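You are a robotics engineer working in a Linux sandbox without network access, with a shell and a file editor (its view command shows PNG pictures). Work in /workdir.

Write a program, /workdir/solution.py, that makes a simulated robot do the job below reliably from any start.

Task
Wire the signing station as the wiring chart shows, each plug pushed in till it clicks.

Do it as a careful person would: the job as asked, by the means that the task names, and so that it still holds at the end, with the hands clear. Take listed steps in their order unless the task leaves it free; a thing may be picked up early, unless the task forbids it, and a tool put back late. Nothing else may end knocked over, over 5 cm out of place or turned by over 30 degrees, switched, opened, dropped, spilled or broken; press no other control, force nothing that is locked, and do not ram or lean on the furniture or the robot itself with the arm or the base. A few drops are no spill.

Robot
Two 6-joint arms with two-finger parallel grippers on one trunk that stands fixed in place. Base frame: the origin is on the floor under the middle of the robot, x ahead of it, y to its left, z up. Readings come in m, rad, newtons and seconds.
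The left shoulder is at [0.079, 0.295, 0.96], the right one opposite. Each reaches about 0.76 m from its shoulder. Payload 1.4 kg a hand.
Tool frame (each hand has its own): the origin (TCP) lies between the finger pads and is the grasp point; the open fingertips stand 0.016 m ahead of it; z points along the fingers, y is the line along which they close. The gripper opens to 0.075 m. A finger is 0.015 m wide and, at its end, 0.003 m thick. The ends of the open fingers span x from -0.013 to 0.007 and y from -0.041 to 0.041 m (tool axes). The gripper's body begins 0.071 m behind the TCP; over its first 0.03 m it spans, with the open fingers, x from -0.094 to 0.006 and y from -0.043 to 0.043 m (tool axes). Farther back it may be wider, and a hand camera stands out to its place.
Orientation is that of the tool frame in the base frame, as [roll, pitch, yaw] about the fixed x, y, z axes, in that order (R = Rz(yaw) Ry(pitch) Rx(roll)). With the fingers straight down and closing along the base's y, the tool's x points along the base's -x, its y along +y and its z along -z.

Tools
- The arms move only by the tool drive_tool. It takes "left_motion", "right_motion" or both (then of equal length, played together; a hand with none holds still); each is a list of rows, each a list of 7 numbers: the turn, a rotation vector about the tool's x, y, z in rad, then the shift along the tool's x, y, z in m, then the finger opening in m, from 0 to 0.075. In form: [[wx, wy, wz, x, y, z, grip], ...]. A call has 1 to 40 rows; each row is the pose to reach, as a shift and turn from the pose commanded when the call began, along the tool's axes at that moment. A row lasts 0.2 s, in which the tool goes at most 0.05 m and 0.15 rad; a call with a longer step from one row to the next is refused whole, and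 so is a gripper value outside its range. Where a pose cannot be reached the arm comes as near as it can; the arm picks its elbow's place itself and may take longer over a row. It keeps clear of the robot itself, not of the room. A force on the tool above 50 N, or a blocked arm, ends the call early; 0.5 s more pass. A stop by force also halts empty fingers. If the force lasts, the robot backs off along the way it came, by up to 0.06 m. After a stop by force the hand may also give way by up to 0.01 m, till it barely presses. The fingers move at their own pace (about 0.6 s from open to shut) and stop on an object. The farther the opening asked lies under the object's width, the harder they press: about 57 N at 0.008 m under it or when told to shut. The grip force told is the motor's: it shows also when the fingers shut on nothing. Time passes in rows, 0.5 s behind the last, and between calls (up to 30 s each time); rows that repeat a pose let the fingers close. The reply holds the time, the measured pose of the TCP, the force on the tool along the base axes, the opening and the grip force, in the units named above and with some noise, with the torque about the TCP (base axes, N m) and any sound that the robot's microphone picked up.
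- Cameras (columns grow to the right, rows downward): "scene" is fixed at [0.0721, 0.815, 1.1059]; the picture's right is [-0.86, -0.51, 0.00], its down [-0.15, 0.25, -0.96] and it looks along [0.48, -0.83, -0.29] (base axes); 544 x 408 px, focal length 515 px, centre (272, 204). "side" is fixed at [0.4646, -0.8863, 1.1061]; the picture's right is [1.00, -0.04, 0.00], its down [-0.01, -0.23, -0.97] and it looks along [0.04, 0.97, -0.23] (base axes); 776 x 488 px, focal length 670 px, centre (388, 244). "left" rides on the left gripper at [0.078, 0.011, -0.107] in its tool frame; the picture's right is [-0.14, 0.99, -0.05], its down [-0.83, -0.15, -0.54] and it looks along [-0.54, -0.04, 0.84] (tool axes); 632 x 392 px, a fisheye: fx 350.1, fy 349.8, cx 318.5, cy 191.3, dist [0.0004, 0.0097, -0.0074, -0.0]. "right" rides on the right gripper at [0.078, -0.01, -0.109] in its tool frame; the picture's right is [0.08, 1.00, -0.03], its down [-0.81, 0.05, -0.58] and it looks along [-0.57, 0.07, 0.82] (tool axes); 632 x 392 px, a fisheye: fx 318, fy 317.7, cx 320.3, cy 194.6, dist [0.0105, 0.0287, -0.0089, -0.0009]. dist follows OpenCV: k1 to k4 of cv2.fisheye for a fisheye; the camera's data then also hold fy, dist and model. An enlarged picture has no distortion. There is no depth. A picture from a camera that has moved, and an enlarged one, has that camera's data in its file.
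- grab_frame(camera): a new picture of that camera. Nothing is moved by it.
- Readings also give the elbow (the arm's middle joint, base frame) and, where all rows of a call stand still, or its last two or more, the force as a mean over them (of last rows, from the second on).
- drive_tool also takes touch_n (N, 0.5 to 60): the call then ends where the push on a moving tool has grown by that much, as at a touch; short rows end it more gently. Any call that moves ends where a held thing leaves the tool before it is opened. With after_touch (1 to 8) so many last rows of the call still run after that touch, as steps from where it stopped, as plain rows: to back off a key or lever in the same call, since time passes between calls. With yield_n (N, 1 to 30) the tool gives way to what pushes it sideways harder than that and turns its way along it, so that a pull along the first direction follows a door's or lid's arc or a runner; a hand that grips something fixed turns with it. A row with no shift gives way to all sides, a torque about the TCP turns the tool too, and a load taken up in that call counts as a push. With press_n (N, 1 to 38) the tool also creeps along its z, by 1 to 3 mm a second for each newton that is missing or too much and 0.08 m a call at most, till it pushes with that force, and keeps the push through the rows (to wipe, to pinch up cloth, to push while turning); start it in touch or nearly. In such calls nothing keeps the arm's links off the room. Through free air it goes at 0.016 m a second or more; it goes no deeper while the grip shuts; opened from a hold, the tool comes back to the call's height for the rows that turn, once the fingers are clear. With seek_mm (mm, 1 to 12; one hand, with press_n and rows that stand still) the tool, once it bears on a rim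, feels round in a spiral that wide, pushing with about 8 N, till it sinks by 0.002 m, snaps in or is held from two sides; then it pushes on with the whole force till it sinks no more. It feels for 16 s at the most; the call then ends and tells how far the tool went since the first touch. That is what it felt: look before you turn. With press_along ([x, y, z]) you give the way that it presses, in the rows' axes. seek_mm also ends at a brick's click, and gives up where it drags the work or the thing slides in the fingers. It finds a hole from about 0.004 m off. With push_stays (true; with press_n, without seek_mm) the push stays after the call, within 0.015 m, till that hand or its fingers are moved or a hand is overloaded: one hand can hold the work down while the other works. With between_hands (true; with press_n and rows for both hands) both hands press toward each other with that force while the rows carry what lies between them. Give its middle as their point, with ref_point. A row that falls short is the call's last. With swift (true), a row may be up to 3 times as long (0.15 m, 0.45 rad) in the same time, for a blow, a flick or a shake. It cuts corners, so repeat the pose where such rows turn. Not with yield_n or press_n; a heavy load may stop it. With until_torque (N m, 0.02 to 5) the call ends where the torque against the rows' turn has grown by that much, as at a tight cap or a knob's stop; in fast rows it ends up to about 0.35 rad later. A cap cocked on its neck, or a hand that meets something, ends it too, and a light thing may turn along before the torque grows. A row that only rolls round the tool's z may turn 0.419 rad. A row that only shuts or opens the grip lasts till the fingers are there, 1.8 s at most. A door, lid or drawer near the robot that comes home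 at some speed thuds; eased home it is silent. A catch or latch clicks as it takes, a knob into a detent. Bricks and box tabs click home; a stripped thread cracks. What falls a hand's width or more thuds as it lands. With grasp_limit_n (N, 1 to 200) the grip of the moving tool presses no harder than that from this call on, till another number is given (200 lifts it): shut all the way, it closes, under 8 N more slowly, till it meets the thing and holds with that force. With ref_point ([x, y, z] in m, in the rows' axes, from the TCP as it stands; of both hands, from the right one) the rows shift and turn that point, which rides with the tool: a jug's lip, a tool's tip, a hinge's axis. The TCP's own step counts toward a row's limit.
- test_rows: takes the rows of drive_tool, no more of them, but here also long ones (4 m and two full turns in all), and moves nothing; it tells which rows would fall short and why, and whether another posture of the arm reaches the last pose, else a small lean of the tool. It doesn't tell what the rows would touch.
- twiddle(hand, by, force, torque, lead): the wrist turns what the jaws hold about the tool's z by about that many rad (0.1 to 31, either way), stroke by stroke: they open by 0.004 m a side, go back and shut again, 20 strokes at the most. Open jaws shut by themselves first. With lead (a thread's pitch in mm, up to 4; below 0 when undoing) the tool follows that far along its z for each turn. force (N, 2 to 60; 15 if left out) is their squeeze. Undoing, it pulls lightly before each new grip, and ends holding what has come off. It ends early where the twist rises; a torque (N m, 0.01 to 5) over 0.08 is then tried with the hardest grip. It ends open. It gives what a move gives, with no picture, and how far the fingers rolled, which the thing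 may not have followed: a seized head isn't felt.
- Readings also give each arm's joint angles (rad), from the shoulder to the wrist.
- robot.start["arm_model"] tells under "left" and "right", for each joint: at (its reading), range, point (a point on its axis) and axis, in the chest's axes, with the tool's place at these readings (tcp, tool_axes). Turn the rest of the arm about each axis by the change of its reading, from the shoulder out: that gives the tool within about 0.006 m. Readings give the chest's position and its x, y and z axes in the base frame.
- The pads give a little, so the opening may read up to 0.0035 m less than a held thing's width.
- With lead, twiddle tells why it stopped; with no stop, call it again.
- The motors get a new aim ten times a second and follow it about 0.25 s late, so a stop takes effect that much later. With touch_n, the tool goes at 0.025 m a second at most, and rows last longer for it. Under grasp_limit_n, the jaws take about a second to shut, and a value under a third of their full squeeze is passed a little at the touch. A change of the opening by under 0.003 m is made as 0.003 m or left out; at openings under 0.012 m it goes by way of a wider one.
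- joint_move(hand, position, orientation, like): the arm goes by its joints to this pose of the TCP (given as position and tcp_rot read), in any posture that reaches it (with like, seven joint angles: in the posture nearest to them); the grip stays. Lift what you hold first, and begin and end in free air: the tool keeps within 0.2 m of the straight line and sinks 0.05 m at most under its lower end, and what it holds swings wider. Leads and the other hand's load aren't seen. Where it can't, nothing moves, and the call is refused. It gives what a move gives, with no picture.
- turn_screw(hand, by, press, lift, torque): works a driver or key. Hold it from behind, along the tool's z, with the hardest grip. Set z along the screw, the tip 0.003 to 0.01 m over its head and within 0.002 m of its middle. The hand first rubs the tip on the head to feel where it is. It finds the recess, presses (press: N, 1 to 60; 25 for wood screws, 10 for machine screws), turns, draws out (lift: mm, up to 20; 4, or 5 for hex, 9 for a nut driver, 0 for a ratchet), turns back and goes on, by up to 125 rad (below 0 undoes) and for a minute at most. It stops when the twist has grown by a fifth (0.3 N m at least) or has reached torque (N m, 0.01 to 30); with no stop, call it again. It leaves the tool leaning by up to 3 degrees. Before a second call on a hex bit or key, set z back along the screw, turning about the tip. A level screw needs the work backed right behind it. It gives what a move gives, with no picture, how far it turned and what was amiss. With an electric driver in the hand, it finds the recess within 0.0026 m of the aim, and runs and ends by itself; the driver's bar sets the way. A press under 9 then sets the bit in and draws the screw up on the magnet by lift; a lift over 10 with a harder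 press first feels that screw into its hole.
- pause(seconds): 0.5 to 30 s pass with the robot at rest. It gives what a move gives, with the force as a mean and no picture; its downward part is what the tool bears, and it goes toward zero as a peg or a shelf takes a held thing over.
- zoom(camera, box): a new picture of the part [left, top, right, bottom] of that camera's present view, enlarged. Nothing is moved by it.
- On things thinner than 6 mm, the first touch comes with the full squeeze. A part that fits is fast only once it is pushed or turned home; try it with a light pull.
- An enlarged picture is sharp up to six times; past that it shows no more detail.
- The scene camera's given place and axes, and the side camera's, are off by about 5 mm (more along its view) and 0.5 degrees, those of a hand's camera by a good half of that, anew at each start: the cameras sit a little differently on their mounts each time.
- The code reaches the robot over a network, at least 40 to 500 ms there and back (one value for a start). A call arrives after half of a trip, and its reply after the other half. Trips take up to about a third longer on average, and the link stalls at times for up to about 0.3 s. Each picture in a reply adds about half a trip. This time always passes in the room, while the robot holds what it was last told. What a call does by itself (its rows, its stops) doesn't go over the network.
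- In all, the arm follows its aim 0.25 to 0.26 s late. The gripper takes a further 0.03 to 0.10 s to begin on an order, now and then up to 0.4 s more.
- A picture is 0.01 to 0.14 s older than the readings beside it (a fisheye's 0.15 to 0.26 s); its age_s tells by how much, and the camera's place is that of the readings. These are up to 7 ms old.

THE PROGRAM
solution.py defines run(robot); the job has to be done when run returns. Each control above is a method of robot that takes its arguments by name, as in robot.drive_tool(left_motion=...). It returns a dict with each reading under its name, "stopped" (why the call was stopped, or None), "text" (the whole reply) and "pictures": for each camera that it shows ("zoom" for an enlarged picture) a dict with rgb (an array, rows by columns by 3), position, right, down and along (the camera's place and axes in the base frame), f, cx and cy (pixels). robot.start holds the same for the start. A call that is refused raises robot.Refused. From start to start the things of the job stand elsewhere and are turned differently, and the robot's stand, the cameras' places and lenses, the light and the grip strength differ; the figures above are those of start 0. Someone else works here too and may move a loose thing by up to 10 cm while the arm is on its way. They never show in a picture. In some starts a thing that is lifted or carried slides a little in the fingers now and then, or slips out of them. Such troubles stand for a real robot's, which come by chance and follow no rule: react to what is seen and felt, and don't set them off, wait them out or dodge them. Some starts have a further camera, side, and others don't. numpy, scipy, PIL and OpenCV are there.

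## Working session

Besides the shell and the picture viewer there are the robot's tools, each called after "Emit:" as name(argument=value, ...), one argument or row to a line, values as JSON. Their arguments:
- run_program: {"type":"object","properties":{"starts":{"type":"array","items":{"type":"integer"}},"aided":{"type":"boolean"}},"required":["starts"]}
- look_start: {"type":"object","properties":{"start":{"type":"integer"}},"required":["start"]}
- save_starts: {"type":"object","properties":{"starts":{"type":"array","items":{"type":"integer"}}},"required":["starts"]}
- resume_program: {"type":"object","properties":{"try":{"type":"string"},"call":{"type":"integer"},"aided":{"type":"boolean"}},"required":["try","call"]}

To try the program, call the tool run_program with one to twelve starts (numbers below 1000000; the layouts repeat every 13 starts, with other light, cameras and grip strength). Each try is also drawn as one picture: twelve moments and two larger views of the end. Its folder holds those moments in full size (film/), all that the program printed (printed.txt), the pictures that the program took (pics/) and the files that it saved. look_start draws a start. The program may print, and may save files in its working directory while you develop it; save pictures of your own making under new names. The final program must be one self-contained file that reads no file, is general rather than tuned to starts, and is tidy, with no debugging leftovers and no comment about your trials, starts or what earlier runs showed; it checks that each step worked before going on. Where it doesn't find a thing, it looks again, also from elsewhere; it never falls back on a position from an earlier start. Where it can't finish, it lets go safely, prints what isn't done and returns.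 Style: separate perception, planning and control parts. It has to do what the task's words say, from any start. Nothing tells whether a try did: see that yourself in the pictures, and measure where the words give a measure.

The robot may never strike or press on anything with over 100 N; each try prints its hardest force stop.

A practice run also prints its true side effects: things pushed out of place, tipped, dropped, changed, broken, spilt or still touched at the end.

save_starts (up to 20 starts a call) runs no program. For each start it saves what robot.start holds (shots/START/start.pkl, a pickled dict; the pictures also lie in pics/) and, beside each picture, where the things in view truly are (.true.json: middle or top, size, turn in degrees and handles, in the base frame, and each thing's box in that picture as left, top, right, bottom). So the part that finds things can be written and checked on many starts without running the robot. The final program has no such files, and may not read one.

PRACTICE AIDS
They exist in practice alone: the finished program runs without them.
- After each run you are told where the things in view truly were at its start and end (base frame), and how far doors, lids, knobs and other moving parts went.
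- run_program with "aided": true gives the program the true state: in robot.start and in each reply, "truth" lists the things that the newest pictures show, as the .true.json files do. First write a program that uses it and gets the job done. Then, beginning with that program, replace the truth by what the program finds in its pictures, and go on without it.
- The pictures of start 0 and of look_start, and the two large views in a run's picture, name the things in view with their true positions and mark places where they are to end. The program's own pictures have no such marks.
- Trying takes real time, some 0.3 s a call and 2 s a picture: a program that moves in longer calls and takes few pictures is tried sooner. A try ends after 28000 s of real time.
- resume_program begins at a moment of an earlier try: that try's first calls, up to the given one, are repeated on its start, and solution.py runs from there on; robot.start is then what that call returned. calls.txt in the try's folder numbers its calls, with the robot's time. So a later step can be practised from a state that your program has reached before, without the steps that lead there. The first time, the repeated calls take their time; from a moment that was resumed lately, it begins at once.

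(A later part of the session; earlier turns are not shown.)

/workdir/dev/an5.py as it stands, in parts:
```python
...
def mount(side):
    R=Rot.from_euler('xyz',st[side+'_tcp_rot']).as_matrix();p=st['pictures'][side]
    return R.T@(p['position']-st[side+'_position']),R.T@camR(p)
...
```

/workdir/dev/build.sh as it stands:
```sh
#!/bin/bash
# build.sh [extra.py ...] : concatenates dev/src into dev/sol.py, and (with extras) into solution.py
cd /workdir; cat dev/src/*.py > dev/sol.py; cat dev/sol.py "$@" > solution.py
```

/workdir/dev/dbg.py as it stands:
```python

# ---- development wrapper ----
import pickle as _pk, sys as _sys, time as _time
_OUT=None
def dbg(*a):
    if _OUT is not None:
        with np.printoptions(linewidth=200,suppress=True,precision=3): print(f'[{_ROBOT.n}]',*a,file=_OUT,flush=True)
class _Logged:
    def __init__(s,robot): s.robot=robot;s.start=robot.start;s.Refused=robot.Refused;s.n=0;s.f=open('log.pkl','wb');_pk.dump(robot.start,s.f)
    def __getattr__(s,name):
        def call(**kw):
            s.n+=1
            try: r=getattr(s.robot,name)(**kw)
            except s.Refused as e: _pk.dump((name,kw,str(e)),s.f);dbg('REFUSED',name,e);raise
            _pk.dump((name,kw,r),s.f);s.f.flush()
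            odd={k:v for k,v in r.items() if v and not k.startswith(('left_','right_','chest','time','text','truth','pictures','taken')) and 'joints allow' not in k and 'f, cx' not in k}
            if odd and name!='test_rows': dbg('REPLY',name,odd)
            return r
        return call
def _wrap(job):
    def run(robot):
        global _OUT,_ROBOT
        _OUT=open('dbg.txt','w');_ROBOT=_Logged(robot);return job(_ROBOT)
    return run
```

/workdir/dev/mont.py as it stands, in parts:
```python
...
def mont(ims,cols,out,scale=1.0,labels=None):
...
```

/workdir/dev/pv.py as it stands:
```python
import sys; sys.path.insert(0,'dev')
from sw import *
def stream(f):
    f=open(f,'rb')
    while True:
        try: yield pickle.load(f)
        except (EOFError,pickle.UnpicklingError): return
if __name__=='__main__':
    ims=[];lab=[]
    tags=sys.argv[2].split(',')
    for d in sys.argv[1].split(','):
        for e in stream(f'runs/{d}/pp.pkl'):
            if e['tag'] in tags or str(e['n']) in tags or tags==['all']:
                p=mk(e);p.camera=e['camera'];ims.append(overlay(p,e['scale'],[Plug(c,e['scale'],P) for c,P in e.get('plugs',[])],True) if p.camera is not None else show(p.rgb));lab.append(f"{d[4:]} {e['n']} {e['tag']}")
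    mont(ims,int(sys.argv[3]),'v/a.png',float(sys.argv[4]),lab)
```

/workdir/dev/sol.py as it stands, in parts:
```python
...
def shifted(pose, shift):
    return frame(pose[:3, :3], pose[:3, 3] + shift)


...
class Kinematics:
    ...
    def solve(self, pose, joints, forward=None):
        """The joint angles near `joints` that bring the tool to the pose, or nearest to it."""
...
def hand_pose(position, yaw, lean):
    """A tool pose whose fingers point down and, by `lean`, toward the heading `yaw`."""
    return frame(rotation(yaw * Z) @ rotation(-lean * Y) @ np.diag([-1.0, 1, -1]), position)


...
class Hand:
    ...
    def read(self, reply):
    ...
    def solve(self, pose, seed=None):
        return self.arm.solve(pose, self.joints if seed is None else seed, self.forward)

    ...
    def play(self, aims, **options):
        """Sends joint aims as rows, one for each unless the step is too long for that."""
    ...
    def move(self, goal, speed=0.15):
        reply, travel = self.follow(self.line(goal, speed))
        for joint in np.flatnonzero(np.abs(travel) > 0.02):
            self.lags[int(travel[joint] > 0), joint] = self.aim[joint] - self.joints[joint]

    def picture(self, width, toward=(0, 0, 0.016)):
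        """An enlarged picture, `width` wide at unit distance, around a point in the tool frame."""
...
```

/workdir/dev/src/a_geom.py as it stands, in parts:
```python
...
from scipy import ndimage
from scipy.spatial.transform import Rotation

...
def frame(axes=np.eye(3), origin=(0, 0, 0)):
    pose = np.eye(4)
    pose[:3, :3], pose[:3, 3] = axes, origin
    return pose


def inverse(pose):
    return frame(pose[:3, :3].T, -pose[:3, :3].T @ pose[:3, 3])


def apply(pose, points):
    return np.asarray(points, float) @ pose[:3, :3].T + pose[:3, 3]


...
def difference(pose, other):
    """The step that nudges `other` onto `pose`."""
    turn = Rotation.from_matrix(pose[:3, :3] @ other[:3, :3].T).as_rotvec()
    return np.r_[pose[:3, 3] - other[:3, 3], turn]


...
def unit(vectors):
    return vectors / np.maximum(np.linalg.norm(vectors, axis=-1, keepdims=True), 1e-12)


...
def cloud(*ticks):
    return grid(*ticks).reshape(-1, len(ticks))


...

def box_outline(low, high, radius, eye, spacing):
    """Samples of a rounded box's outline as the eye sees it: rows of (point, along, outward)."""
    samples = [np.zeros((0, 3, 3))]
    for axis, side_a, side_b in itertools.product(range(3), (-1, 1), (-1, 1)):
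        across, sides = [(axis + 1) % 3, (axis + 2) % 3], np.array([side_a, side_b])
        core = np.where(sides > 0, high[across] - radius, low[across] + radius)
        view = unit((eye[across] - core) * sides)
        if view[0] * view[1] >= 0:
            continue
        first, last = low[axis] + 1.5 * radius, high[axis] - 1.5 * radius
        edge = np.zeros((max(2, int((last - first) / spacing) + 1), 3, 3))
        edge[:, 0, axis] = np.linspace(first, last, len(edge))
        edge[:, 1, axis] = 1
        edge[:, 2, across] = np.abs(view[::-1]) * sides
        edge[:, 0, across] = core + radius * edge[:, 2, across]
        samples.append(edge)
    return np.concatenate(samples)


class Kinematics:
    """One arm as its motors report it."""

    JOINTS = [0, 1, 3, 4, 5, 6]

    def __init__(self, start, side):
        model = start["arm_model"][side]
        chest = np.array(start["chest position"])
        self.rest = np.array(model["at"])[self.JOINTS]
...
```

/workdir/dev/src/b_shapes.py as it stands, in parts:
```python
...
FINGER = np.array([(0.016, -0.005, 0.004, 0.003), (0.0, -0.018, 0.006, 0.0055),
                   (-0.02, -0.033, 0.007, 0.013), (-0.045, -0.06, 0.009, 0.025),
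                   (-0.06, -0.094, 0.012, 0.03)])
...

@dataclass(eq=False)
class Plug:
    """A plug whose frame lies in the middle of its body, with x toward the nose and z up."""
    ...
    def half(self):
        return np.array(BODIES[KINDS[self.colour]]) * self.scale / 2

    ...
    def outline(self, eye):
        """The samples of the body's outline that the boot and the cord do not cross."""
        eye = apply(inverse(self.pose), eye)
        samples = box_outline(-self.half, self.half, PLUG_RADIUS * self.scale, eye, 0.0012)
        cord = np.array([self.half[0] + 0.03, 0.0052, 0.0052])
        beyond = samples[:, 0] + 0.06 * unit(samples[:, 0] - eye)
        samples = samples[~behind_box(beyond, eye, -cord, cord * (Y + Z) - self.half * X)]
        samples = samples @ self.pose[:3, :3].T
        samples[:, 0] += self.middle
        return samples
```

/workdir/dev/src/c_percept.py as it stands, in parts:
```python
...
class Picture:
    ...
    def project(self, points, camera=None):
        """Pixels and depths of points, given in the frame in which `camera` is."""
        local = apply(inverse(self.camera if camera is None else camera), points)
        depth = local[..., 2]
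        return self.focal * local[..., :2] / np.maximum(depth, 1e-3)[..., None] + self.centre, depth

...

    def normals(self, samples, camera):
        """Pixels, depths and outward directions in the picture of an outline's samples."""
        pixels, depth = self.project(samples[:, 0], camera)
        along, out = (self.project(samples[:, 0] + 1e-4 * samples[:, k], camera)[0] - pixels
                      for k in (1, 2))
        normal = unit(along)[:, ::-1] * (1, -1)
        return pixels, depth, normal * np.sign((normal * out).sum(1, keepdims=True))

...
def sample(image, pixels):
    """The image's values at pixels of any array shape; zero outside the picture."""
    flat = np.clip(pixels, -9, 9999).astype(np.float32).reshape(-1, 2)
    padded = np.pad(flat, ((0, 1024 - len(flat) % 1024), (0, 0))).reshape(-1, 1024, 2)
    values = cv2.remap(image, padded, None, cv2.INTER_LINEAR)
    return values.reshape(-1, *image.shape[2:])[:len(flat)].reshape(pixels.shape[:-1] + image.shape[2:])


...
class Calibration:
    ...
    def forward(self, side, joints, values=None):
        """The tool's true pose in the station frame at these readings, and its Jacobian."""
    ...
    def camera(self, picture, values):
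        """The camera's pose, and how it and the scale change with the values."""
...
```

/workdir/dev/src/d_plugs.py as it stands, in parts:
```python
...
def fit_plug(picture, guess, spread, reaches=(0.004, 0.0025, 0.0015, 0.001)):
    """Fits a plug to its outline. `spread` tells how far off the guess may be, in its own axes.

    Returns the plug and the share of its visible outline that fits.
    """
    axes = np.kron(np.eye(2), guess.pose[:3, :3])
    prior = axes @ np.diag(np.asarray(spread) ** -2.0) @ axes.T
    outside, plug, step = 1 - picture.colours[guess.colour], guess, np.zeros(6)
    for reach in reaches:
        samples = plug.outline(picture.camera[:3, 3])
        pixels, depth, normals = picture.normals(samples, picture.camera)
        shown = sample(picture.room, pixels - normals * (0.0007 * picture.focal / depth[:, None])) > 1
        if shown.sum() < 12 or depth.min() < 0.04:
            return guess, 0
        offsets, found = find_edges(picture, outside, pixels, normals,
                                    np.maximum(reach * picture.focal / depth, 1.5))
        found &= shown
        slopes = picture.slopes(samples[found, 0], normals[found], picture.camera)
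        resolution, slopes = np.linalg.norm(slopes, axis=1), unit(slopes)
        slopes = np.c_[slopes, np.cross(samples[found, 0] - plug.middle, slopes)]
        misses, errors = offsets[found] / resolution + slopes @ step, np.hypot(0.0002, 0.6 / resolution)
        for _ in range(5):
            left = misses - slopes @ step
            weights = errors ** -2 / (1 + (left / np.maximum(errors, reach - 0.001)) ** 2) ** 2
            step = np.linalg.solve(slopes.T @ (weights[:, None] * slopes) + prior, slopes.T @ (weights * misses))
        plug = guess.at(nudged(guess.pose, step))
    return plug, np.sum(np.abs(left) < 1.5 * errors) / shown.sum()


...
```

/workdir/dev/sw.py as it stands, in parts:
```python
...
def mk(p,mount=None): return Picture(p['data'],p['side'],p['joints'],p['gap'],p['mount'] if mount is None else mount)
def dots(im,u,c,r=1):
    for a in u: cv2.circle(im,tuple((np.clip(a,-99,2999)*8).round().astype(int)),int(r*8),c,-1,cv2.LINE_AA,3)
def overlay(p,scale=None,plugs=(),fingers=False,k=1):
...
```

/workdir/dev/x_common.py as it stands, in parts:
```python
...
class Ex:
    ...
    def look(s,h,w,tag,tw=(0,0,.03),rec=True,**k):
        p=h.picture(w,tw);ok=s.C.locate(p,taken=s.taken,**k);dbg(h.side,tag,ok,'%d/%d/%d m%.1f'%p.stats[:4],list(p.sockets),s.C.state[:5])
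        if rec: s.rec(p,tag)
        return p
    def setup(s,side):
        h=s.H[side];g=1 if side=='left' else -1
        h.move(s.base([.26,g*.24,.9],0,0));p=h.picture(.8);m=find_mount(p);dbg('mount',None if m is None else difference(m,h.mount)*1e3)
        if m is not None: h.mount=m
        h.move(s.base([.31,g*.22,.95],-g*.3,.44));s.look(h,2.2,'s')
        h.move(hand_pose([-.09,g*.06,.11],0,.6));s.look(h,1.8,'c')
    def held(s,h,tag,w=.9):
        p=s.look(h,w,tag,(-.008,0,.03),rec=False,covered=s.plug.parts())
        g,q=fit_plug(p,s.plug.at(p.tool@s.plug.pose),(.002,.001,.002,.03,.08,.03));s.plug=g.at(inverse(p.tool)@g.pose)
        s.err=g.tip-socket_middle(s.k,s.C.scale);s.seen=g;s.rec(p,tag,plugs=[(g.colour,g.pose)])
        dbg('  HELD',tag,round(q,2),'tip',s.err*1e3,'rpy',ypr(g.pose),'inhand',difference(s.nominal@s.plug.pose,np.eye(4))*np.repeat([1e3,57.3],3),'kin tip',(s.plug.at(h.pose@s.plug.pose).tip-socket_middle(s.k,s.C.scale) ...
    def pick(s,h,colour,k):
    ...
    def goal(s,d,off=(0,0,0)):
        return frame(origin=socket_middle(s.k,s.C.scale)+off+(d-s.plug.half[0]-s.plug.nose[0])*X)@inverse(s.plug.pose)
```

View /workdir/v/a.png

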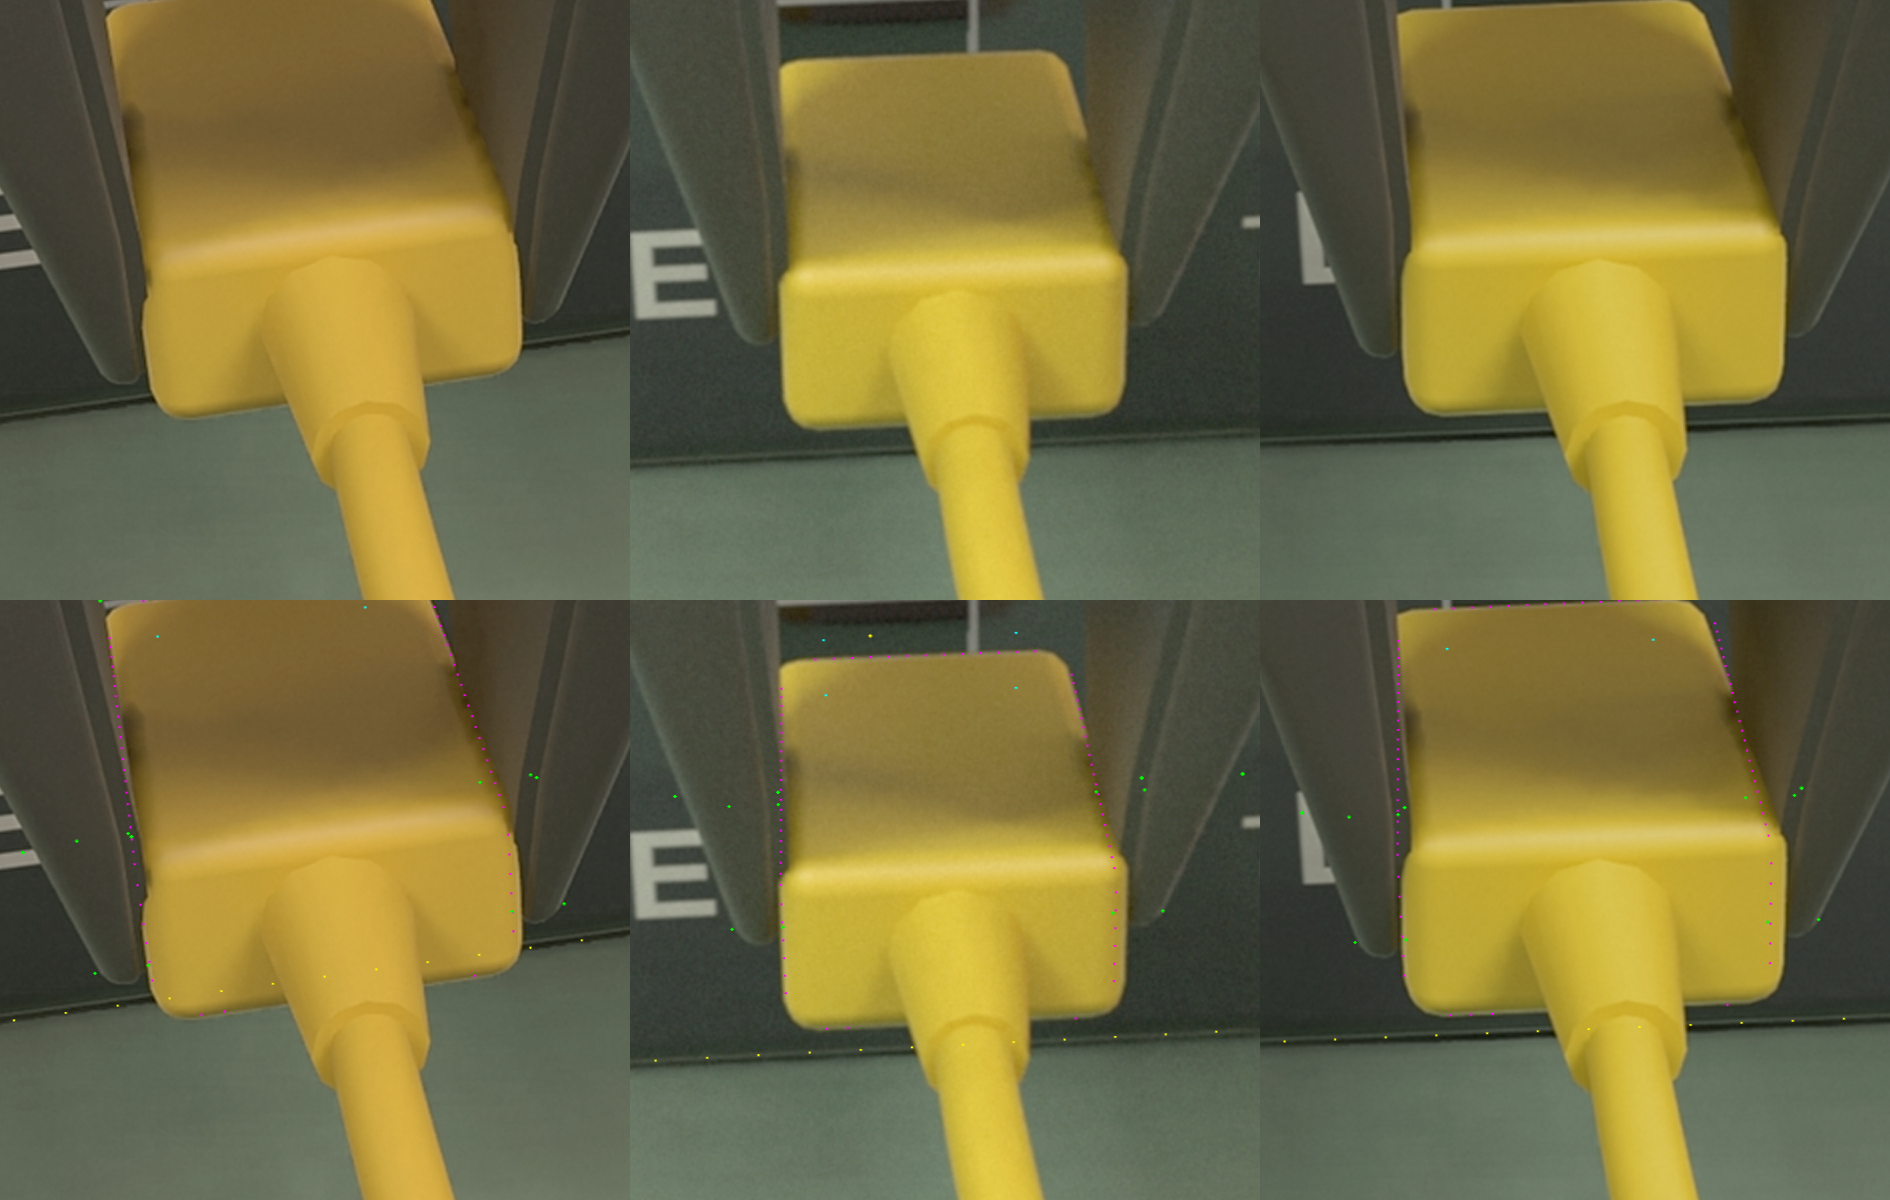

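```bash
cd /workdir && export OMP_NUM_THREADS=1 OPENBLAS_NUM_THREADS=1 && python3 - <<'E'
g=open('dev/src/a_geom.py').read()
a=g.index('def box_outline');b=g.index('class Kinematics')
g=g[:a]+'''def box_outline(low, high, radius, eye, spacing):
    """Samples of a rounded box's outline as the eye sees it: rows of (point, along, outward)."""
    rays = cloud(*zip(low + radius, high - radius)) - eye
    view = np.linalg.svd(rays.mean(0, keepdims=True))[2]
    rim = rays[ConvexHull(rays @ view[1:].T / (rays @ view[:1].T)).vertices]
    following = np.roll(rim, -1, 0)
    outward = unit(np.cross(rim, following))
    outward *= -np.sign(outward @ rays.mean(0))[:, None]
    samples = []
    for start, end, out, previous in zip(rim, following, outward, np.roll(outward, 1, 0)):
        bend = unit(out + previous)
        samples.append((eye + start + radius * bend, np.cross(bend, unit(start)), bend))
        count = 1 + int(np.linalg.norm(np.cross(end, unit(start))) / spacing)
        samples += [(eye + start + share * (end - start) + radius * out, unit(end - start), out)
                    for share in (np.arange(count) + 0.5) / count]
    return np.array(samples)


'''+g[b:]
g=g.replace("from scipy.spatial.transform","from scipy.spatial import ConvexHull\nfrom scipy.spatial.transform")
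open('dev/src/a_geom.py','w').write(g)
t=open('dev/src/b_shapes.py').read()
t=t.replace("eye, 0.0012)\n        cord","eye, 0.0008)\n        cord")
t=t.replace("@dataclass(eq=False)\nclass Plug",'''def in_fingers(points, gap, margin):
    """Tells for each point in the tool frame whether it lies in a finger or close to one."""
    x, y, z = np.moveaxis(points, -1, 0)
    back, front, thick = (np.interp(-z, -FINGER[:, 0], FINGER[:, k]) for k in (1, 2, 3))
    return ((z < FINGER[0, 0] + margin) & (back - 3 * margin < x) & (x < front + margin)
            & (np.abs(np.abs(y) - (gap + thick) / 2) < thick / 2 + margin))


@dataclass(eq=False)
class Plug''')
open('dev/src/b_shapes.py','w').write(t)
t=open('dev/src/c_percept.py').read()
t=t.replace("    def normals(self, samples, camera):",'''    def shows(self, points):
        """Tells for each point whether it lies in the picture with no finger before it."""
        local = apply(self.mount @ inverse(self.camera), points)[:, None]
        rays = local + np.arange(0, 0.4, 0.002)[:, None] * unit(self.mount[:3, 3] - local)
        hidden = (in_fingers(rays, self.gap, 0.0007) & (rays[..., 2] > -0.09)).any(1)
        return ~hidden & (np.abs(self.project(points)[0] - self.centre) < self.centre - 4).all(1)

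    def normals(self, samples, camera):''')
open('dev/src/c_percept.py','w').write(t)
t=open('dev/src/d_plugs.py').read()
t=t.replace("shown = sample(picture.room, pixels - normals * (0.0007 * picture.focal / depth[:, None])) > 1","shown = picture.shows(samples[:, 0])")
open('dev/src/d_plugs.py','w').write(t)
E
dev/build.sh; python3 - <<'E'
import sys; sys.path.insert(0,'dev')
from pv import *
ims=[]
for s in (0,2,11):
    g=None
    for e in stream(f'runs/009_start{s}/pp.pkl'):
        if 14<=e['n']<=27:
            p=mk(e);tool=e['camera']@inverse(p.mount);p.camera=p.mount
            if g is None: c,P=e['plugs'][0];g=Plug(c,{0:1.004,2:.966,11:1.054}[s],inverse(tool)@P)
            g,q=fit_plug(p,g,(.002,.001,.002,.03,.08,.03));nom=hand_pose([-.004,0,.0025-g.half[2]],0,.45)@frame(origin=(0,0,-.016))
            print(s,e['n'],e['tag'],round(q,2),difference(nom@g.pose,np.eye(4))*np.repeat([1e3,57.3],3),round(e['scale'],3),p.centre)
            if e['n']==23:
                im=overlay(p,k=2)[::-1,::-1].copy();o=g.outline(p.camera[:3,3])[:,0];u=p.project(o)[0]*2+.5;v=p.shows(o);dots(im,u[v],(255,0,255),1.3);dots(im,u[~v],(255,0,0),1.3);ims.append(im[::-1,::-1][300:900,330:960])
mont(ims,3,'v/a.png',1)
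E
```

```text
0 14 pre 1.0 [ 0.324  1.537  1.839 -1.046  0.14   0.147] 1.016 [337.8 336.3]
0 16 closed 0.98 [-0.546  0.337  1.874  0.089 -0.403 -0.45 ] 1.016 [339.6 316.1]
0 18 lifted 0.98 [-0.342  0.319  1.742  0.739 -1.59  -0.101] 1.015 [339.6 316.1]
0 20 off30 0.88 [-0.641  0.289  2.184  0.392 -0.147 -0.6  ] 1.015 [339.6 316.1]
0 22 off4 0.95 [-0.665  0.376  2.165  0.695 -0.109 -0.157] 1.015 [339.6 316.1]
0 23 off4 0.88 [-0.579  0.358  1.851  0.168 -0.548 -0.236] 1.014 [357.7 316.4]
0 25 seek 1.0 [-0.402  0.361  1.73  -0.053 -0.653 -0.032] 1.014 [339.6 316.1]
0 27 press 1.0 [-0.337  0.35   1.642 -0.122 -0.702 -0.047] 1.014 [339.6 316.1]
2 14 pre 1.0 [-2.077  2.424 -1.197  0.257  1.885  0.231] 0.973 [319.1 358.8]
2 16 closed 0.94 [-2.694  0.367 -0.706 -0.534  2.568 -0.169] 0.973 [317.4 345.9]
2 18 lifted 0.98 [-1.478  0.226 -1.492 -0.129 -0.346  0.107] 0.971 [317.4 345.9]
2 20 off30 0.98 [-2.026  0.316 -0.927  0.136  1.313  0.153] 0.971 [317.4 345.9]
2 22 off4 0.96 [-2.459  0.37  -1.025 -0.042  0.081  0.277] 0.971 [317.4 345.9]
2 23 off4 1.0 [-2.215  0.341 -1.243 -0.058  0.103  0.299] 0.971 [320.1 375.4]
2 25 seek 0.89 [-2.095  0.351 -1.16  -0.023  0.827  0.401] 0.971 [317.4 345.9]
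2 27 press 1.0 [-2.064  0.328 -1.162 -0.032  0.849  0.233] 0.971 [317.4 345.9]
11 14 pre 0.89 [0.23  1.208 0.099 0.916 1.052 0.104] 1.06 [360.7 401.7]
11 16 closed 0.91 [-1.197  0.47   1.07   0.315  1.853  0.079] 1.06 [373.3 407.4]
11 18 lifted 0.93 [-1.088  0.443  1.113  0.65   1.403  0.17 ] 1.059 [373.3 407.4]
11 20 off30 0.94 [-1.239  0.453  1.185  0.576  1.477  0.039] 1.059 [373.3 407.4]
11 22 off4 1.0 [-1.264  0.476  0.872  0.418  0.069  0.09 ] 1.059 [373.3 407.4]
11 23 off4 0.98 [-0.988  0.44   0.661  0.436 -0.038  0.111] 1.059 [419.1 487. ]
11 25 seek 0.96 [-0.954  0.395  0.805  0.12  -0.742  0.12 ] 1.059 [373.3 407.4]
11 27 press 0.98 [-0.781  0.421  0.797 -0.362 -0.954  0.092] 1.059 [373.3 407.4]
```

View /workdir/v/a.png

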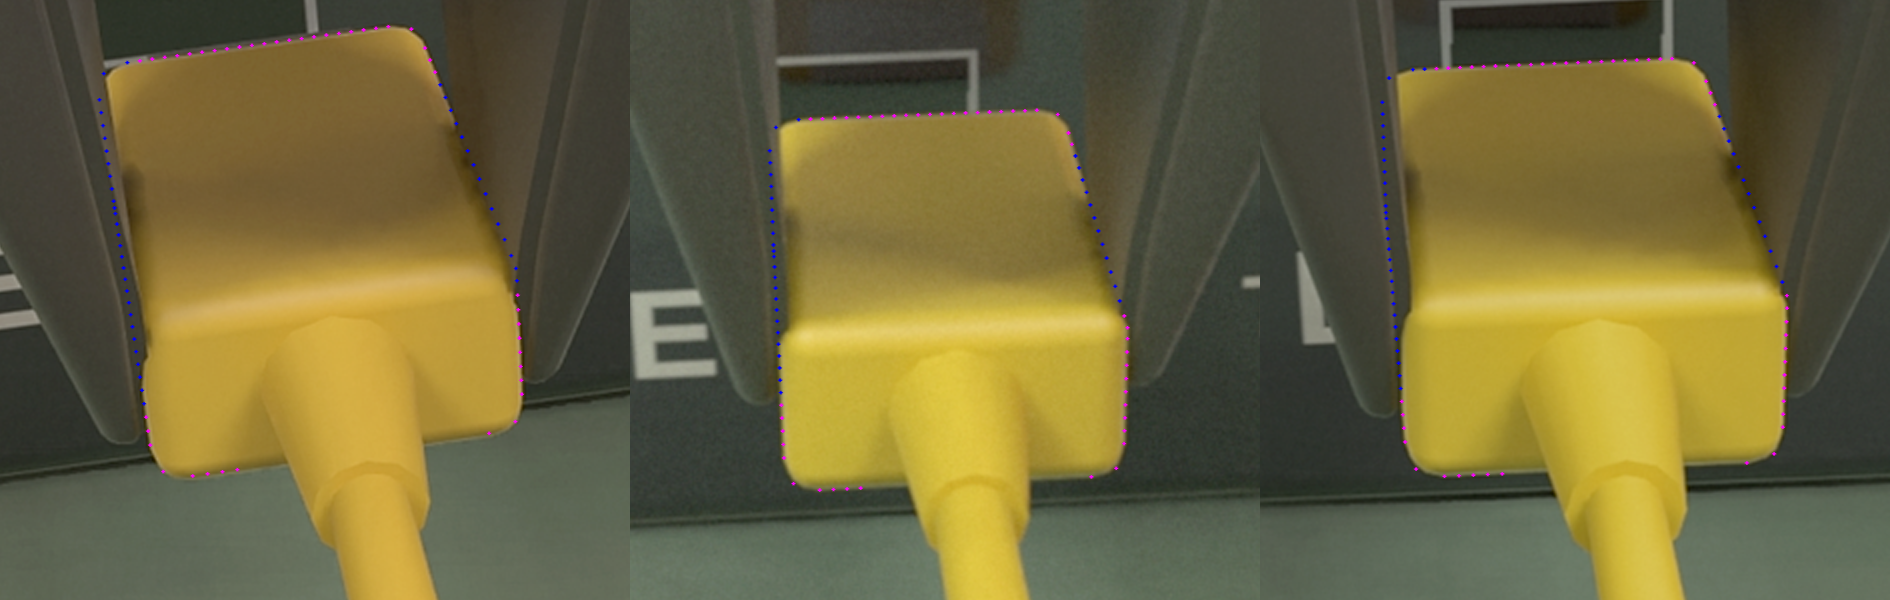

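```bash
cd /workdir && cat >> dev/x_common.py <<'E'
    def tipjac(s,h,q):
        P,J=h.forward(q);r=P[:3,:3]@s.plug.tip
        return J[:3]+np.cross(J[3:].T,r).T
    def plan(s,h,goal):
        q=h.solve(goal);d=q-h.solve(shifted(goal,-.014*unit(np.array([1,0,-.4]))));mn=np.array([.008,.015,.015,.02,.02,.02]);sg=np.where(d<0,-1,1)
        s.d=sg*np.maximum(abs(d),mn);s.lead=h.lags[(sg>0)*1,range(6)];s.back=h.lags[(sg<0)*1,range(6)]-s.lead;dbg('run',d*1e3,'lead',s.lead*1e3,'q',q)
    def stroke(s,h,goal,n=4):
        q=h.solve(goal);end=q+s.lead
        h.play([end-s.d+s.back]*3+[end-s.d*(1-a) for a in np.linspace(0,1,n+1)]+[end]*3);return q
KP=np.array([80,80,80,10,10,10.])
E
sed -i 's/s.err=g.tip/s.tool=p.tool;s.err=g.tip/' dev/x_common.py
cat > dev/x2.py <<'E'
@_wrap
def run(robot):
    E=Ex(robot);h=E.H['left'];E.setup('left');E.pick(h,'yellow',2)
    h.move(E.goal(-.03),.08);E.held(h,'off30',1.2)
    E.plan(h,E.goal(-.004))
    for i in range(6):
        q=E.stroke(h,E.goal(-.004 if i<3 else -.002));E.held(h,'dry',1.2);e=q-h.solve(E.tool);dbg('   jerr',e*1e3,'lag',(h.aim-h.joints)*1e3)
        if i!=4: E.lead=E.lead+e*(1 if i<2 else .6)
    a0=h.aim.copy();q0=h.joints.copy();P0=h.pose
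    for x,F in ((0,1),(.002,2),(.004,4),(.006,7),(.008,10),(.01,14),(.01,18),(.01,22),(.01,26),(.01,10),(.01,0)):
        q=h.solve(shifted(P0,x*X));aim=a0+q-q0+E.tipjac(h,q).T@(F*X)/KP
        try: r=h.play(list(np.linspace(h.aim,aim,3)[1:])+[aim]*3)
        except Setback as e: dbg(e);break
        dbg('PUSH',x,F,'aim-q',(h.aim-h.joints)*1e3,'tau',h.arm.forward(h.joints)[1].T@np.r_[r['left_mean force'],r['left_wrist_torque']]);E.held(h,'push',1.2)
        if F>=7 and E.err[0]<.002: h.play([a0]*3);break
    h.grip=.04;h.play([h.aim]*4);h.move(shifted(h.pose,(-.01,0,.04)),.05);E.look(h,1,'end')
E
dev/build.sh dev/dbg.py dev/x_common.py dev/x2.py
```

```text
(no output)
```

Emit:
run_program(
  starts=[0,2,11],
)

```text
start 0: the program ran to its end; ended at 83 s after 44 calls; force stops 0; side effects: none; picture: runs/010_start0/film.png
truly, at the start (base frame, m): white lead middle [0.279, 0.134, 0.741]; white plug middle [0.427, 0.011, 0.743], turned -75.0 degrees; white plug middle [0.339, 0.348, 0.743], turned -45.0 degrees; yellow lead middle [0.377, 0.261, 0.741]; yellow plug middle [0.428, 0.187, 0.744], turned -108.0 degrees; yellow plug middle [0.463, 0.299, 0.744], turned -100.0 degrees; red lead middle [0.358, -0.11, 0.74]; red plug middle [0.407, 0.068, 0.743], turned -65.0 degrees; red plug middle [0.525, -0.189, 0.743], turned -65.0 degrees; blue lead middle [0.414, -0.107, 0.741]; blue plug middle [0.449, -0.013, 0.745], turned -51.0 degrees; blue plug middle [0.499, -0.117, 0.745], turned -50.0 degrees
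truly, at the end (base frame, m): white lead middle [0.279, 0.134, 0.741]; white plug middle [0.427, 0.011, 0.743], turned -75.0 degrees; white plug middle [0.339, 0.348, 0.743], turned -45.0 degrees; yellow lead middle [0.429, 0.197, 0.755]; yellow plug middle [0.52, 0.166, 0.777], turned -79.0 degrees; yellow plug middle [0.467, 0.279, 0.744], turned -64.0 degrees; red lead middle [0.358, -0.11, 0.74]; red plug middle [0.407, 0.068, 0.743], turned -65.0 degrees; red plug middle [0.525, -0.189, 0.743], turned -65.0 degrees; blue lead middle [0.414, -0.107, 0.741]; blue plug middle [0.449, -0.013, 0.745], turned -51.0 degrees; blue plug middle [0.499, -0.117, 0.745], turned -50.0 degrees; wiring chart middle [0.797, 0.241, 0.893], turned -80.0 degrees

start 2: the program ran to its end; ended at 65 s after 44 calls; force stops 0; side effects: none; picture: runs/010_start2/film.png
truly, at the start (base frame, m): white lead middle [0.316, 0.133, 0.752]; white plug middle [0.322, -0.052, 0.755], turned -142.0 degrees; white plug middle [0.446, 0.152, 0.755], turned -143.0 degrees; yellow lead middle [0.361, 0.065, 0.752]; yellow plug middle [0.388, -0.006, 0.755], turned -113.0 degrees; yellow plug middle [0.429, 0.04, 0.755], turned -159.0 degrees; red lead middle [0.262, -0.211, 0.752]; red plug middle [0.43, -0.128, 0.755], turned -105.0 degrees; red plug middle [0.318, -0.387, 0.755], turned -129.0 degrees; blue lead middle [0.377, -0.231, 0.753]; blue plug middle [0.456, -0.243, 0.756], turned -136.0 degrees; blue plug middle [0.402, -0.323, 0.756], turned -147.0 degrees; tumbler middle [0.645, -0.429, 0.796], turned 89.0 degrees
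truly, at the end (base frame, m): white lead middle [0.316, 0.133, 0.752]; white plug middle [0.322, -0.052, 0.755], turned -142.0 degrees; white plug middle [0.446, 0.152, 0.755], turned -143.0 degrees; yellow lead middle [0.397, 0.01, 0.752]; yellow plug middle [0.453, -0.055, 0.755], turned -96.0 degrees; yellow plug middle [0.476, 0.044, 0.755], turned -109.0 degrees; red lead middle [0.262, -0.211, 0.752]; red plug middle [0.43, -0.128, 0.755], turned -105.0 degrees; red plug middle [0.318, -0.387, 0.755], turned -129.0 degrees; blue lead middle [0.377, -0.231, 0.753]; blue plug middle [0.456, -0.243, 0.756], turned -136.0 degrees; blue plug middle [0.402, -0.323, 0.756], turned -147.0 degrees; wiring chart middle [0.731, -0.128, 0.908], turned -102.0 degrees; tumbler middle [0.645, -0.429, 0.796], turned 89.0 degrees

start 11: the program ran to its end; ended at 56 s after 44 calls; force stops 0; side effects: none; picture: runs/010_start11/film.png
truly, at the start (base frame, m): white lead middle [0.223, 0.285, 0.735]; white plug middle [0.321, 0.134, 0.738], turned -86.0 degrees; white plug middle [0.351, 0.381, 0.738], turned -123.0 degrees; yellow lead middle [0.33, 0.277, 0.735]; yellow plug middle [0.398, 0.245, 0.739], turned -85.0 degrees; yellow plug middle [0.409, 0.329, 0.739], turned -75.0 degrees; red lead middle [0.275, -0.13, 0.735]; red plug middle [0.35, 0.028, 0.738], turned -76.0 degrees; red plug middle [0.428, -0.241, 0.738], turned -62.0 degrees; blue lead middle [0.365, -0.084, 0.736]; blue plug middle [0.398, 0.01, 0.74], turned -48.0 degrees; blue plug middle [0.436, -0.075, 0.74], turned -25.0 degrees; water jug middle [0.637, -0.384, 0.837], turned -152.0 degrees; wiring chart middle [0.715, 0.211, 0.893], turned -74.0 degrees
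truly, at the end (base frame, m): white lead middle [0.223, 0.285, 0.735]; white plug middle [0.321, 0.134, 0.738], turned -86.0 degrees; white plug middle [0.351, 0.381, 0.738], turned -123.0 degrees; yellow lead middle [0.353, 0.235, 0.747]; yellow plug middle [0.435, 0.208, 0.772], turned -82.0 degrees; yellow plug middle [0.405, 0.316, 0.739], turned -55.0 degrees; red lead middle [0.275, -0.13, 0.735]; red plug middle [0.35, 0.028, 0.738], turned -76.0 degrees; red plug middle [0.428, -0.241, 0.738], turned -62.0 degrees; blue lead middle [0.365, -0.084, 0.736]; blue plug middle [0.398, 0.01, 0.74], turned -48.0 degrees; blue plug middle [0.436, -0.075, 0.74], turned -25.0 degrees; wiring chart middle [0.715, 0.211, 0.893], turned -74.0 degrees; water jug middle [0.637, -0.384, 0.837], turned -152.0 degrees; oven cleaner can middle [0.64, 0.556, 0.84], turned 103.0 degrees
```

```bash
cd /workdir && for s in 0 2 11; do echo == $s; grep -E "HELD|REPLY|PUSH|jerr|run" runs/010_start$s/dbg.txt | sed -E 's/ +/ /g; s/(\.[0-9]{1})[0-9]+/\1/g; s/gap 0.0//; s/inhand/ih/' | cut -c1-220; done
```

```text
== 0
[16] HELD closed 0.9 tip [-86.7 26.9 -32.7] rpy [ -0.0 0.0 -29.9] ih [-2.0 0.2 0.1 -0.1 0.2 -0.0] kin tip [-86.7 26.9 -32.7]  F [-0.6 -0.8 4.2 ]
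[18] HELD lifted 0.9 tip [-85.5 27.1 0.6 ] rpy [ 0.5 -1.2 -29.7 ] ih [-1.6 0.2 -0.1 0.5 -1.0 0.3] kin tip [-85.0 27.1 1.0]  F [-0.0 -0.3 -2.5 ]
[20] HELD off30 0.9 tip [-29.8 1.8 1.1] rpy [-0.2 1.3 -0.1] ih [-2.0 0.2 0.4 0.4 0.3 0.1] kin tip [-30.1 1.6 0.9]  F [-2.2 1.8 0.6 ]
[20] run [-15.0 46.4 -58.9 9.4 -5.9 -14.1] lead [ -8.0 21.9 -18.4 10.7 -11.5 -11.1] q [0.3 0.7 1.6 0.3 1.7 0.5]
[22] HELD dry 0.9 tip [-5.1 -2.1 -0.3] rpy [ 0.0 0.1 -0.2] ih [-2.2 0.3 0.4 0.4 0.4 0.1] kin tip [-4.2 -0.8 -0.1]  F [-3.7 1.3 -0.2 ]
[22] jerr [-3.4 -0.8 -0.0 1.0 -0.0 0.5] lag [ -8.7 21.0 -18.1 12.1 -12.7 -10.3]
[24] HELD dry 1.0 tip [-4.5 0.3 -0.3] rpy [-0.1 -0.4 0.2] ih [-2.2 0.3 0.3 0.1 -0.1 0.1] kin tip [-3.7 1.4 -0.3]  F [-3.8 1.2 1.1 ]
[24] jerr [-0.0 -0.2 -2.2 1.2 -2.9 -1.5] lag [ -9.3 20.6 -20.4 13.6 -15.4 -11.5]
[26] HELD dry 1.0 tip [-3.6 -0.4 0.1] rpy [-0.1 0.1 0.0] ih [-2.2 0.3 0.3 0.2 -0.1 0.1] kin tip [-3.1 0.4 0.0]  F [-3.3 1.3 0.4 ]
[26] jerr [ 2.3 -1.5 4.4 -3.5 5.6 -1.4 ] lag [ -7.5 19.0 -16.2 9.8 -9.4 -13.6]
[28] HELD dry 0.9 tip [-1.7 0.1 0.2] rpy [-0.2 -0.0 -0.0] ih [-2.2 0.3 0.3 0.0 -0.3 0.2 ] kin tip [-1.1 0.9 0.4]  F [-3.3 1.2 0.9 ]
[28] jerr [ 2.1 -0.0 1.5 -1.3 3.7 3.0] lag [ -6.3 20.0 -16.2 9.7 -8.0 -9.4 ]
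[30] HELD dry 0.9 tip [-0.6 0.3 0.6] rpy [-0.2 -0.0 0.1] ih [-2.2 0.3 0.3 0.1 -0.3 0.2] kin tip [-0.3 1.1 0.6]  F [-3.7 1.6 1.1 ]
[30] jerr [ 3.9 0.4 1.4 1.5 4.4 -1.0] lag [ -3.5 20.4 -15.9 11.5 -5.1 -12.0]
[32] HELD dry 0.9 tip [-0.9 -0.0 0.5] rpy [-0.1 0.1 -0.0] ih [-2.2 0.3 0.3 0.1 -0.3 0.1] kin tip [-0.6 0.7 0.5]  F [-2.6 1.0 0.1 ]
[32] jerr [ 2.5 -1.4 5.5 -3.3 3.1 0.9] lag [ -4.9 18.5 -11.8 6.7 -6.1 -10.1 ]
[33] PUSH 0 1 aim-q [ -7.3 17.0 -14.0 -15.5 1.3 -10.3] tau [ 0.3 0.3 1.2 0.8 -0.1 -0.0]
[34] HELD push 1.0 tip [-0.5 -0.1 0.7] rpy [-0.2 0.1 -0.0] ih [-2.2 0.3 0.3 0.0 -0.3 0.1] kin tip [-0.1 0.4 0.7]  F [-3.6 0.6 0.8 ]
[35] PUSH 0.0 2 aim-q [-12.2 17.8 -23.4 -35.8 7.4 -10.4] tau [ 0.5 0.7 1.8 1.2 -0.1 -0.0]
[36] HELD push 0.9 tip [ 0.0 -0.2 0.6] rpy [-0.1 0.2 -0.0] ih [-2.2 0.3 0.3 0.0 -0.2 0.1] kin tip [0.8 0.3 0.7]  F [-5.4 2.4 -0.9 ]
[37] PUSH 0.0 4 aim-q [-17.6 15.9 -33.5 -78.7 24.8 -10.2] tau [ 1.1 0.8 2.5 1.7 -0.3 -0.0]
[38] HELD push 0.9 tip [ 0.9 -0.2 0.5] rpy [-0.0 0.5 -0.2] ih [-2.3 0.3 0.3 0.1 -0.0 0.1] kin tip [2.3 0.4 1.0]  F [-8.1 2.1 1.9 ]
[39] PUSH 0.0 7 aim-q [ -27.3 12.3 -49.8 -140.4 47.5 -12.4] tau [ 1.6 1.3 3.7 2.5 -0.5 -0.1]
[40] HELD push 0.9 tip [ 1.9 -0.3 0.2] rpy [-0.3 1.0 -0.3] ih [-2.3 0.3 0.2 -0.1 0.4 0.0] kin tip [3.8 0.3 1.1 ]  F [-11.8 2.1 1.3 ]
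== 2
[16] HELD closed 1.0 tip [-97.9 29.0 -31.9] rpy [ -0.3 2.5 -11.0] ih [-1.2 0.2 -1.6 -0.4 2.9 -0.2] kin tip [-97.9 29.0 -31.9]  F [-0.4 -1.5 2.8 ]
[18] HELD lifted 0.9 tip [-92.5 25.3 9.8] rpy [ -0.4 -0.8 -10.9] ih [-0.0 0.0 -2.4 -0.2 0.3 0.1] kin tip [-91.9 25.9 9.7]  F [-0.5 0.0 -1.8 ]
[20] HELD off30 1.0 tip [-32.4 -1.4 6.5] rpy [-0.2 1.3 -0.3 ] ih [-1.0 0.2 -1.5 -0.1 2.0 0.1] kin tip [-31.8 -0.2 6.1]  F [-4.4 2.2 0. ]
[20] run [-13.2 56.1 -84.3 25.1 -5.4 -12.5] lead [ -4.3 27.4 -24.2 10.8 -9.4 -5.7 ] q [0.7 0.9 1.1 0.6 1.7 0.4 ]
[22] HELD dry 1.0 tip [-4.6 -2.9 0.3] rpy [-0.2 -0.8 0.2] ih [-1.4 0.2 -1.6 -0.1 1.0 0.2] kin tip [-4.2 -2.3 0.1]  F [-4.5 2.7 0.3 ]
[22] jerr [-4.4 -7.1 12.8 -6.7 -0.9 -7.7] lag [ -7.8 19.7 -11.3 4.6 -11.2 -13.1 ]
[24] HELD dry 1.0 tip [-4.8 -0.3 0.5] rpy [ 0.1 -0.0 -0.1] ih [-1.4 0.2 -1.6 -0.2 1.1 0.2] kin tip [-4.4 0.4 0.2]  F [-5.4 2.0 0.4 ]
[24] jerr [-1.6 2.9 -4.3 1.2 -2.5 1.5] lag [ -9.1 22.6 -15.8 5.9 -13.4 -11.4]
[26] HELD dry 1.0 tip [-3.2 0.3 0.1] rpy [ 0.0 -0.1 -0.1 ] ih [-1.4 0.2 -1.6 -0.2 1.1 0.2 ] kin tip [-3.0 0.7 0.0]  F [-5.5 2.4 0.3 ]
[26] jerr [ 1.3 1.6 -3.7 5.8 0.2 5.1] lag [ -8.3 24.6 -19.5 11.4 -12.8 -6.3]
[28] HELD dry 1.0 tip [-2.1 0.5 -0.3] rpy [ 0.0 -0.0 0.0] ih [-1.4 0.2 -1.6 -0.3 1.0 0.2] kin tip [-1.9 0.7 -0.4]  F [-5.4 2.0 -0.2 ]
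[28] jerr [ 0.3 1.1 -3.7 2.7 -1.0 1.0] lag [ -8.7 24.9 -21.6 12.2 -13.8 -7.6]
[30] HELD dry 1.0 tip [-2.5 -0.3 -0.9] rpy [-0.0 0.1 -0.0] ih [-1.3 0.2 -1.6 -0.1 1.1 0.2] kin tip [-2.2 -0.0 -0.8]  F [-5.4 2.4 0. ]
[30] jerr [ 0.7 1.0 -5.2 4.5 4.8 0.5] lag [ -8.2 25.7 -25.3 15.5 -8.9 -6.9]
[32] HELD dry 0.9 tip [-1.2 -0.3 0.3] rpy [-0.0 -0.1 0.0] ih [-1.3 0.2 -1.6 -0.1 1.2 0.1] kin tip [-1.1 0.0 0.2]  F [-4.3 2.4 -0.2 ]
[32] jerr [ 0.0 1.4 -2.7 5.5 -0.4 -1.0] lag [ -8.7 26.1 -23.1 16.1 -13.9 -9.4]
[33] PUSH 0 1 aim-q [-11.4 17.5 -11.2 -18.0 -5.6 -6.0] tau [ 0.2 0.3 1.0 0.8 -0.0 -0.0 ]
[34] HELD push 1.0 tip [-0.7 -0.6 0.4] rpy [-0.1 0.0 -0.2] ih [-1.1 0.2 -1.8 -0.3 1.1 0.1] kin tip [-0.3 -0.2 0.5]  F [-3.2 0.4 0.8 ]
[35] PUSH 0.0 2 aim-q [-14.2 18.7 -19.6 -39.1 7.4 -5.8] tau [ 0.5 0.9 2.1 1.7 -0.1 -0.1]
[36] HELD push 1.0 tip [ 0.0 -0.7 0.3] rpy [-0.5 0.4 -0.3] ih [-1.0 0.2 -1.9 -0.5 1.2 0.1] kin tip [ 0.7 -0.4 0.5]  F [-6.6 2.3 1. ]
[37] PUSH 0.0 4 aim-q [-21.3 21.1 -38.9 -73.8 23.6 -9.5] tau [ 1.1 1.1 2.4 2.0 -0.3 -0.0]
[38] HELD push 0.9 tip [ 0.5 -0.8 0.2] rpy [-0.6 0.5 -0.3] ih [-1.0 0.2 -1.8 -0.6 1.4 0.0] kin tip [ 1.7 -0.3 0.6]  F [-8.5 1.3 1.2 ]
[39] PUSH 0.0 7 aim-q [ -31.0 14.8 -45.7 -142.7 48.3 -6.5] tau [ 1.8 1.7 3.7 3.0 -0.5 -0.1]
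[40] HELD push 0.8 tip [ 1.8 -0.6 0.0] rpy [-0.4 0.6 -0.5] ih [-0.8 0.1 -2. -0.7 1.3 0.0] kin tip [3.9 0.0 0.7]  F [-12.9 2.8 0.4 ]
== 11
[16] HELD closed 0.9 tip [-27.9 40.6 -33.5] rpy [ 0.0 1.2 -4.6] ih [-1.3 0.4 0.1 0.2 1.7 0.3] kin tip [-28.5 40.8 -34.0]  F [-0.6 -0.6 3.6 ]
[18] HELD lifted 0.9 tip [-26.7 39.0 -0.1] rpy [ 0.2 -0.2 -4.6] ih [-1.0 0.3 -0.1 0.5 -0.0 0.4] kin tip [-26.3 39.8 0.1]  F [-0.0 -0.7 -1.6 ]
[20] HELD off30 0.9 tip [-30.3 1.8 -0.5] rpy [0.0 1.5 0.2] ih [-1.2 0.3 0.2 0.6 1.2 0.4] kin tip [-30.4 1.0 -0.4]  F [-1.2 1.4 1. ]
[20] run [-16.8 47.7 -48.3 -2.1 -7.0 -15.4] lead [ -6.2 14.0 -8.6 -16.1 -9.0 -11.6] q [0.2 0.4 2.1 0.1 1.7 0.3]
[22] HELD dry 1.0 tip [-6.3 -0.6 -0.4] rpy [-0.1 -0.6 -0.2] ih [-1.5 0.4 0.1 0.4 0.0 0.3] kin tip [-5.6 0.1 -0.3]  F [-1.7 0.7 1. ]
[22] jerr [-1.4 -0.8 0.4 -6.3 3.4 1.8] lag [ -5.4 13.0 -7.6 -21.8 -6.2 -9.9 ]
[24] HELD dry 1.0 tip [-4.5 1.4 -0.6] rpy [-0.0 0.0 0.2] ih [-1.5 0.4 0.1 0.3 0.0 0.3] kin tip [-3.8 1.9 -0.4]  F [-1.9 0.6 0.1 ]
[24] jerr [ 2.3 0.9 -5.2 4.3 -1.4 -2.5] lag [ -3.9 13.6 -12.6 -17.2 -8.0 -12.6]
[26] HELD dry 1.0 tip [-4.6 -1.4 0.4] rpy [ 0.0 0.1 -0.3 ] ih [-1.5 0.4 0.1 0.2 0.1 0.3] kin tip [-4.0 -0.8 0.5]  F [-2.6 1.2 1.6 ]
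[26] jerr [-3.2 0.2 2.6 -4.3 0.5 1.7] lag [ -7.2 14.3 -10.3 -21.9 -7.2 -10.7]
[28] HELD dry 1.0 tip [-0.9 -0.9 0.9] rpy [-0.0 -0.5 0.0] ih [-1.4 0.4 0.1 0.2 -0.2 0.2] kin tip [-0.5 -0.2 0.9]  F [-2.5 1.0 2.2 ]
[28] jerr [-1.7 -0.6 4.1 -1.5 -2.5 -3.4] lag [ -7.3 13.4 -7.5 -21.8 -9.7 -14.9 ]
[30] HELD dry 1.0 tip [-2.4 0.0 0.7] rpy [-0.0 -0.4 0.0] ih [-1.5 0.4 0.1 0.2 -0.3 0.3 ] kin tip [-2.0 0.4 0.9]  F [-2.2 -0.3 0.5 ]
[30] jerr [-0.6 6.0 -9.9 10.6 -1.0 -0.8] lag [ -8.0 20.1 -18.8 -10.7 -10.0 -14.3]
[32] HELD dry 1.0 tip [-2.8 0.8 -0.6] rpy [-0.0 0.3 -0.2] ih [-1.4 0.4 0.1 0.2 -0.4 0.2] kin tip [-2.4 1.0 -0.6]  F [-3.0 1.5 -0.1 ]
[32] jerr [ 2.8 -0.3 -0.2 -3.4 4.2 4.3] lag [ -4.9 13.0 -9.2 -24.5 -4.8 -9.3]
[33] PUSH 0 1 aim-q [ -7.0 11.6 -13.8 -41.0 0.8 -9.2] tau [ 0.2 0.3 0.9 0.6 -0.0 0.0]
[34] HELD push 0.9 tip [-1.3 0.1 1.1] rpy [-0.2 -2.1 -0.2] ih [-1.4 0.4 0.5 0.1 -2.5 0.2] kin tip [-0.6 0.7 1.5]  F [-2.4 0.4 0.5 ]
[35] PUSH 0.0 2 aim-q [-11.1 14.0 -25.1 -60.1 6.9 -7.8] tau [ 0.4 0.6 1.8 1.1 -0.1 -0.0 ]
[36] HELD push 1.0 tip [-0.8 0.1 1.1] rpy [-0.0 -2.1 -0.3] ih [-1.3 0.4 0.4 0.2 -2.4 0.2] kin tip [0.0 0.6 1.4]  F [-4.5 0.5 1. ]
[37] PUSH 0.0 4 aim-q [-15.6 12.3 -40.9 -97.9 19.8 -10.9] tau [ 0.6 0.9 2.7 1.6 -0.2 -0.0]
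[38] HELD push 1.0 tip [0.0 0.0 0.9] rpy [-0.1 -2.0 -0.3] ih [-1.3 0.4 0.4 0.2 -2.3 0.2 ] kin tip [1.4 0.5 1.4]  F [-7.1 0.8 2.3 ]
[39] PUSH 0.0 7 aim-q [ -23.2 7.1 -57.1 -164.4 38.5 -7.0] tau [ 1.1 1.3 4.1 2.5 -0.4 -0.0]
[40] HELD push 0.9 tip [ 0.9 -0.1 0.7] rpy [-0.2 -1.4 -0.8] ih [-1.5 0.4 0.4 -0.0 -1.7 0.0] kin tip [3.2 0.3 1.6]  F [-12.5 1.4 1.7 ]
```

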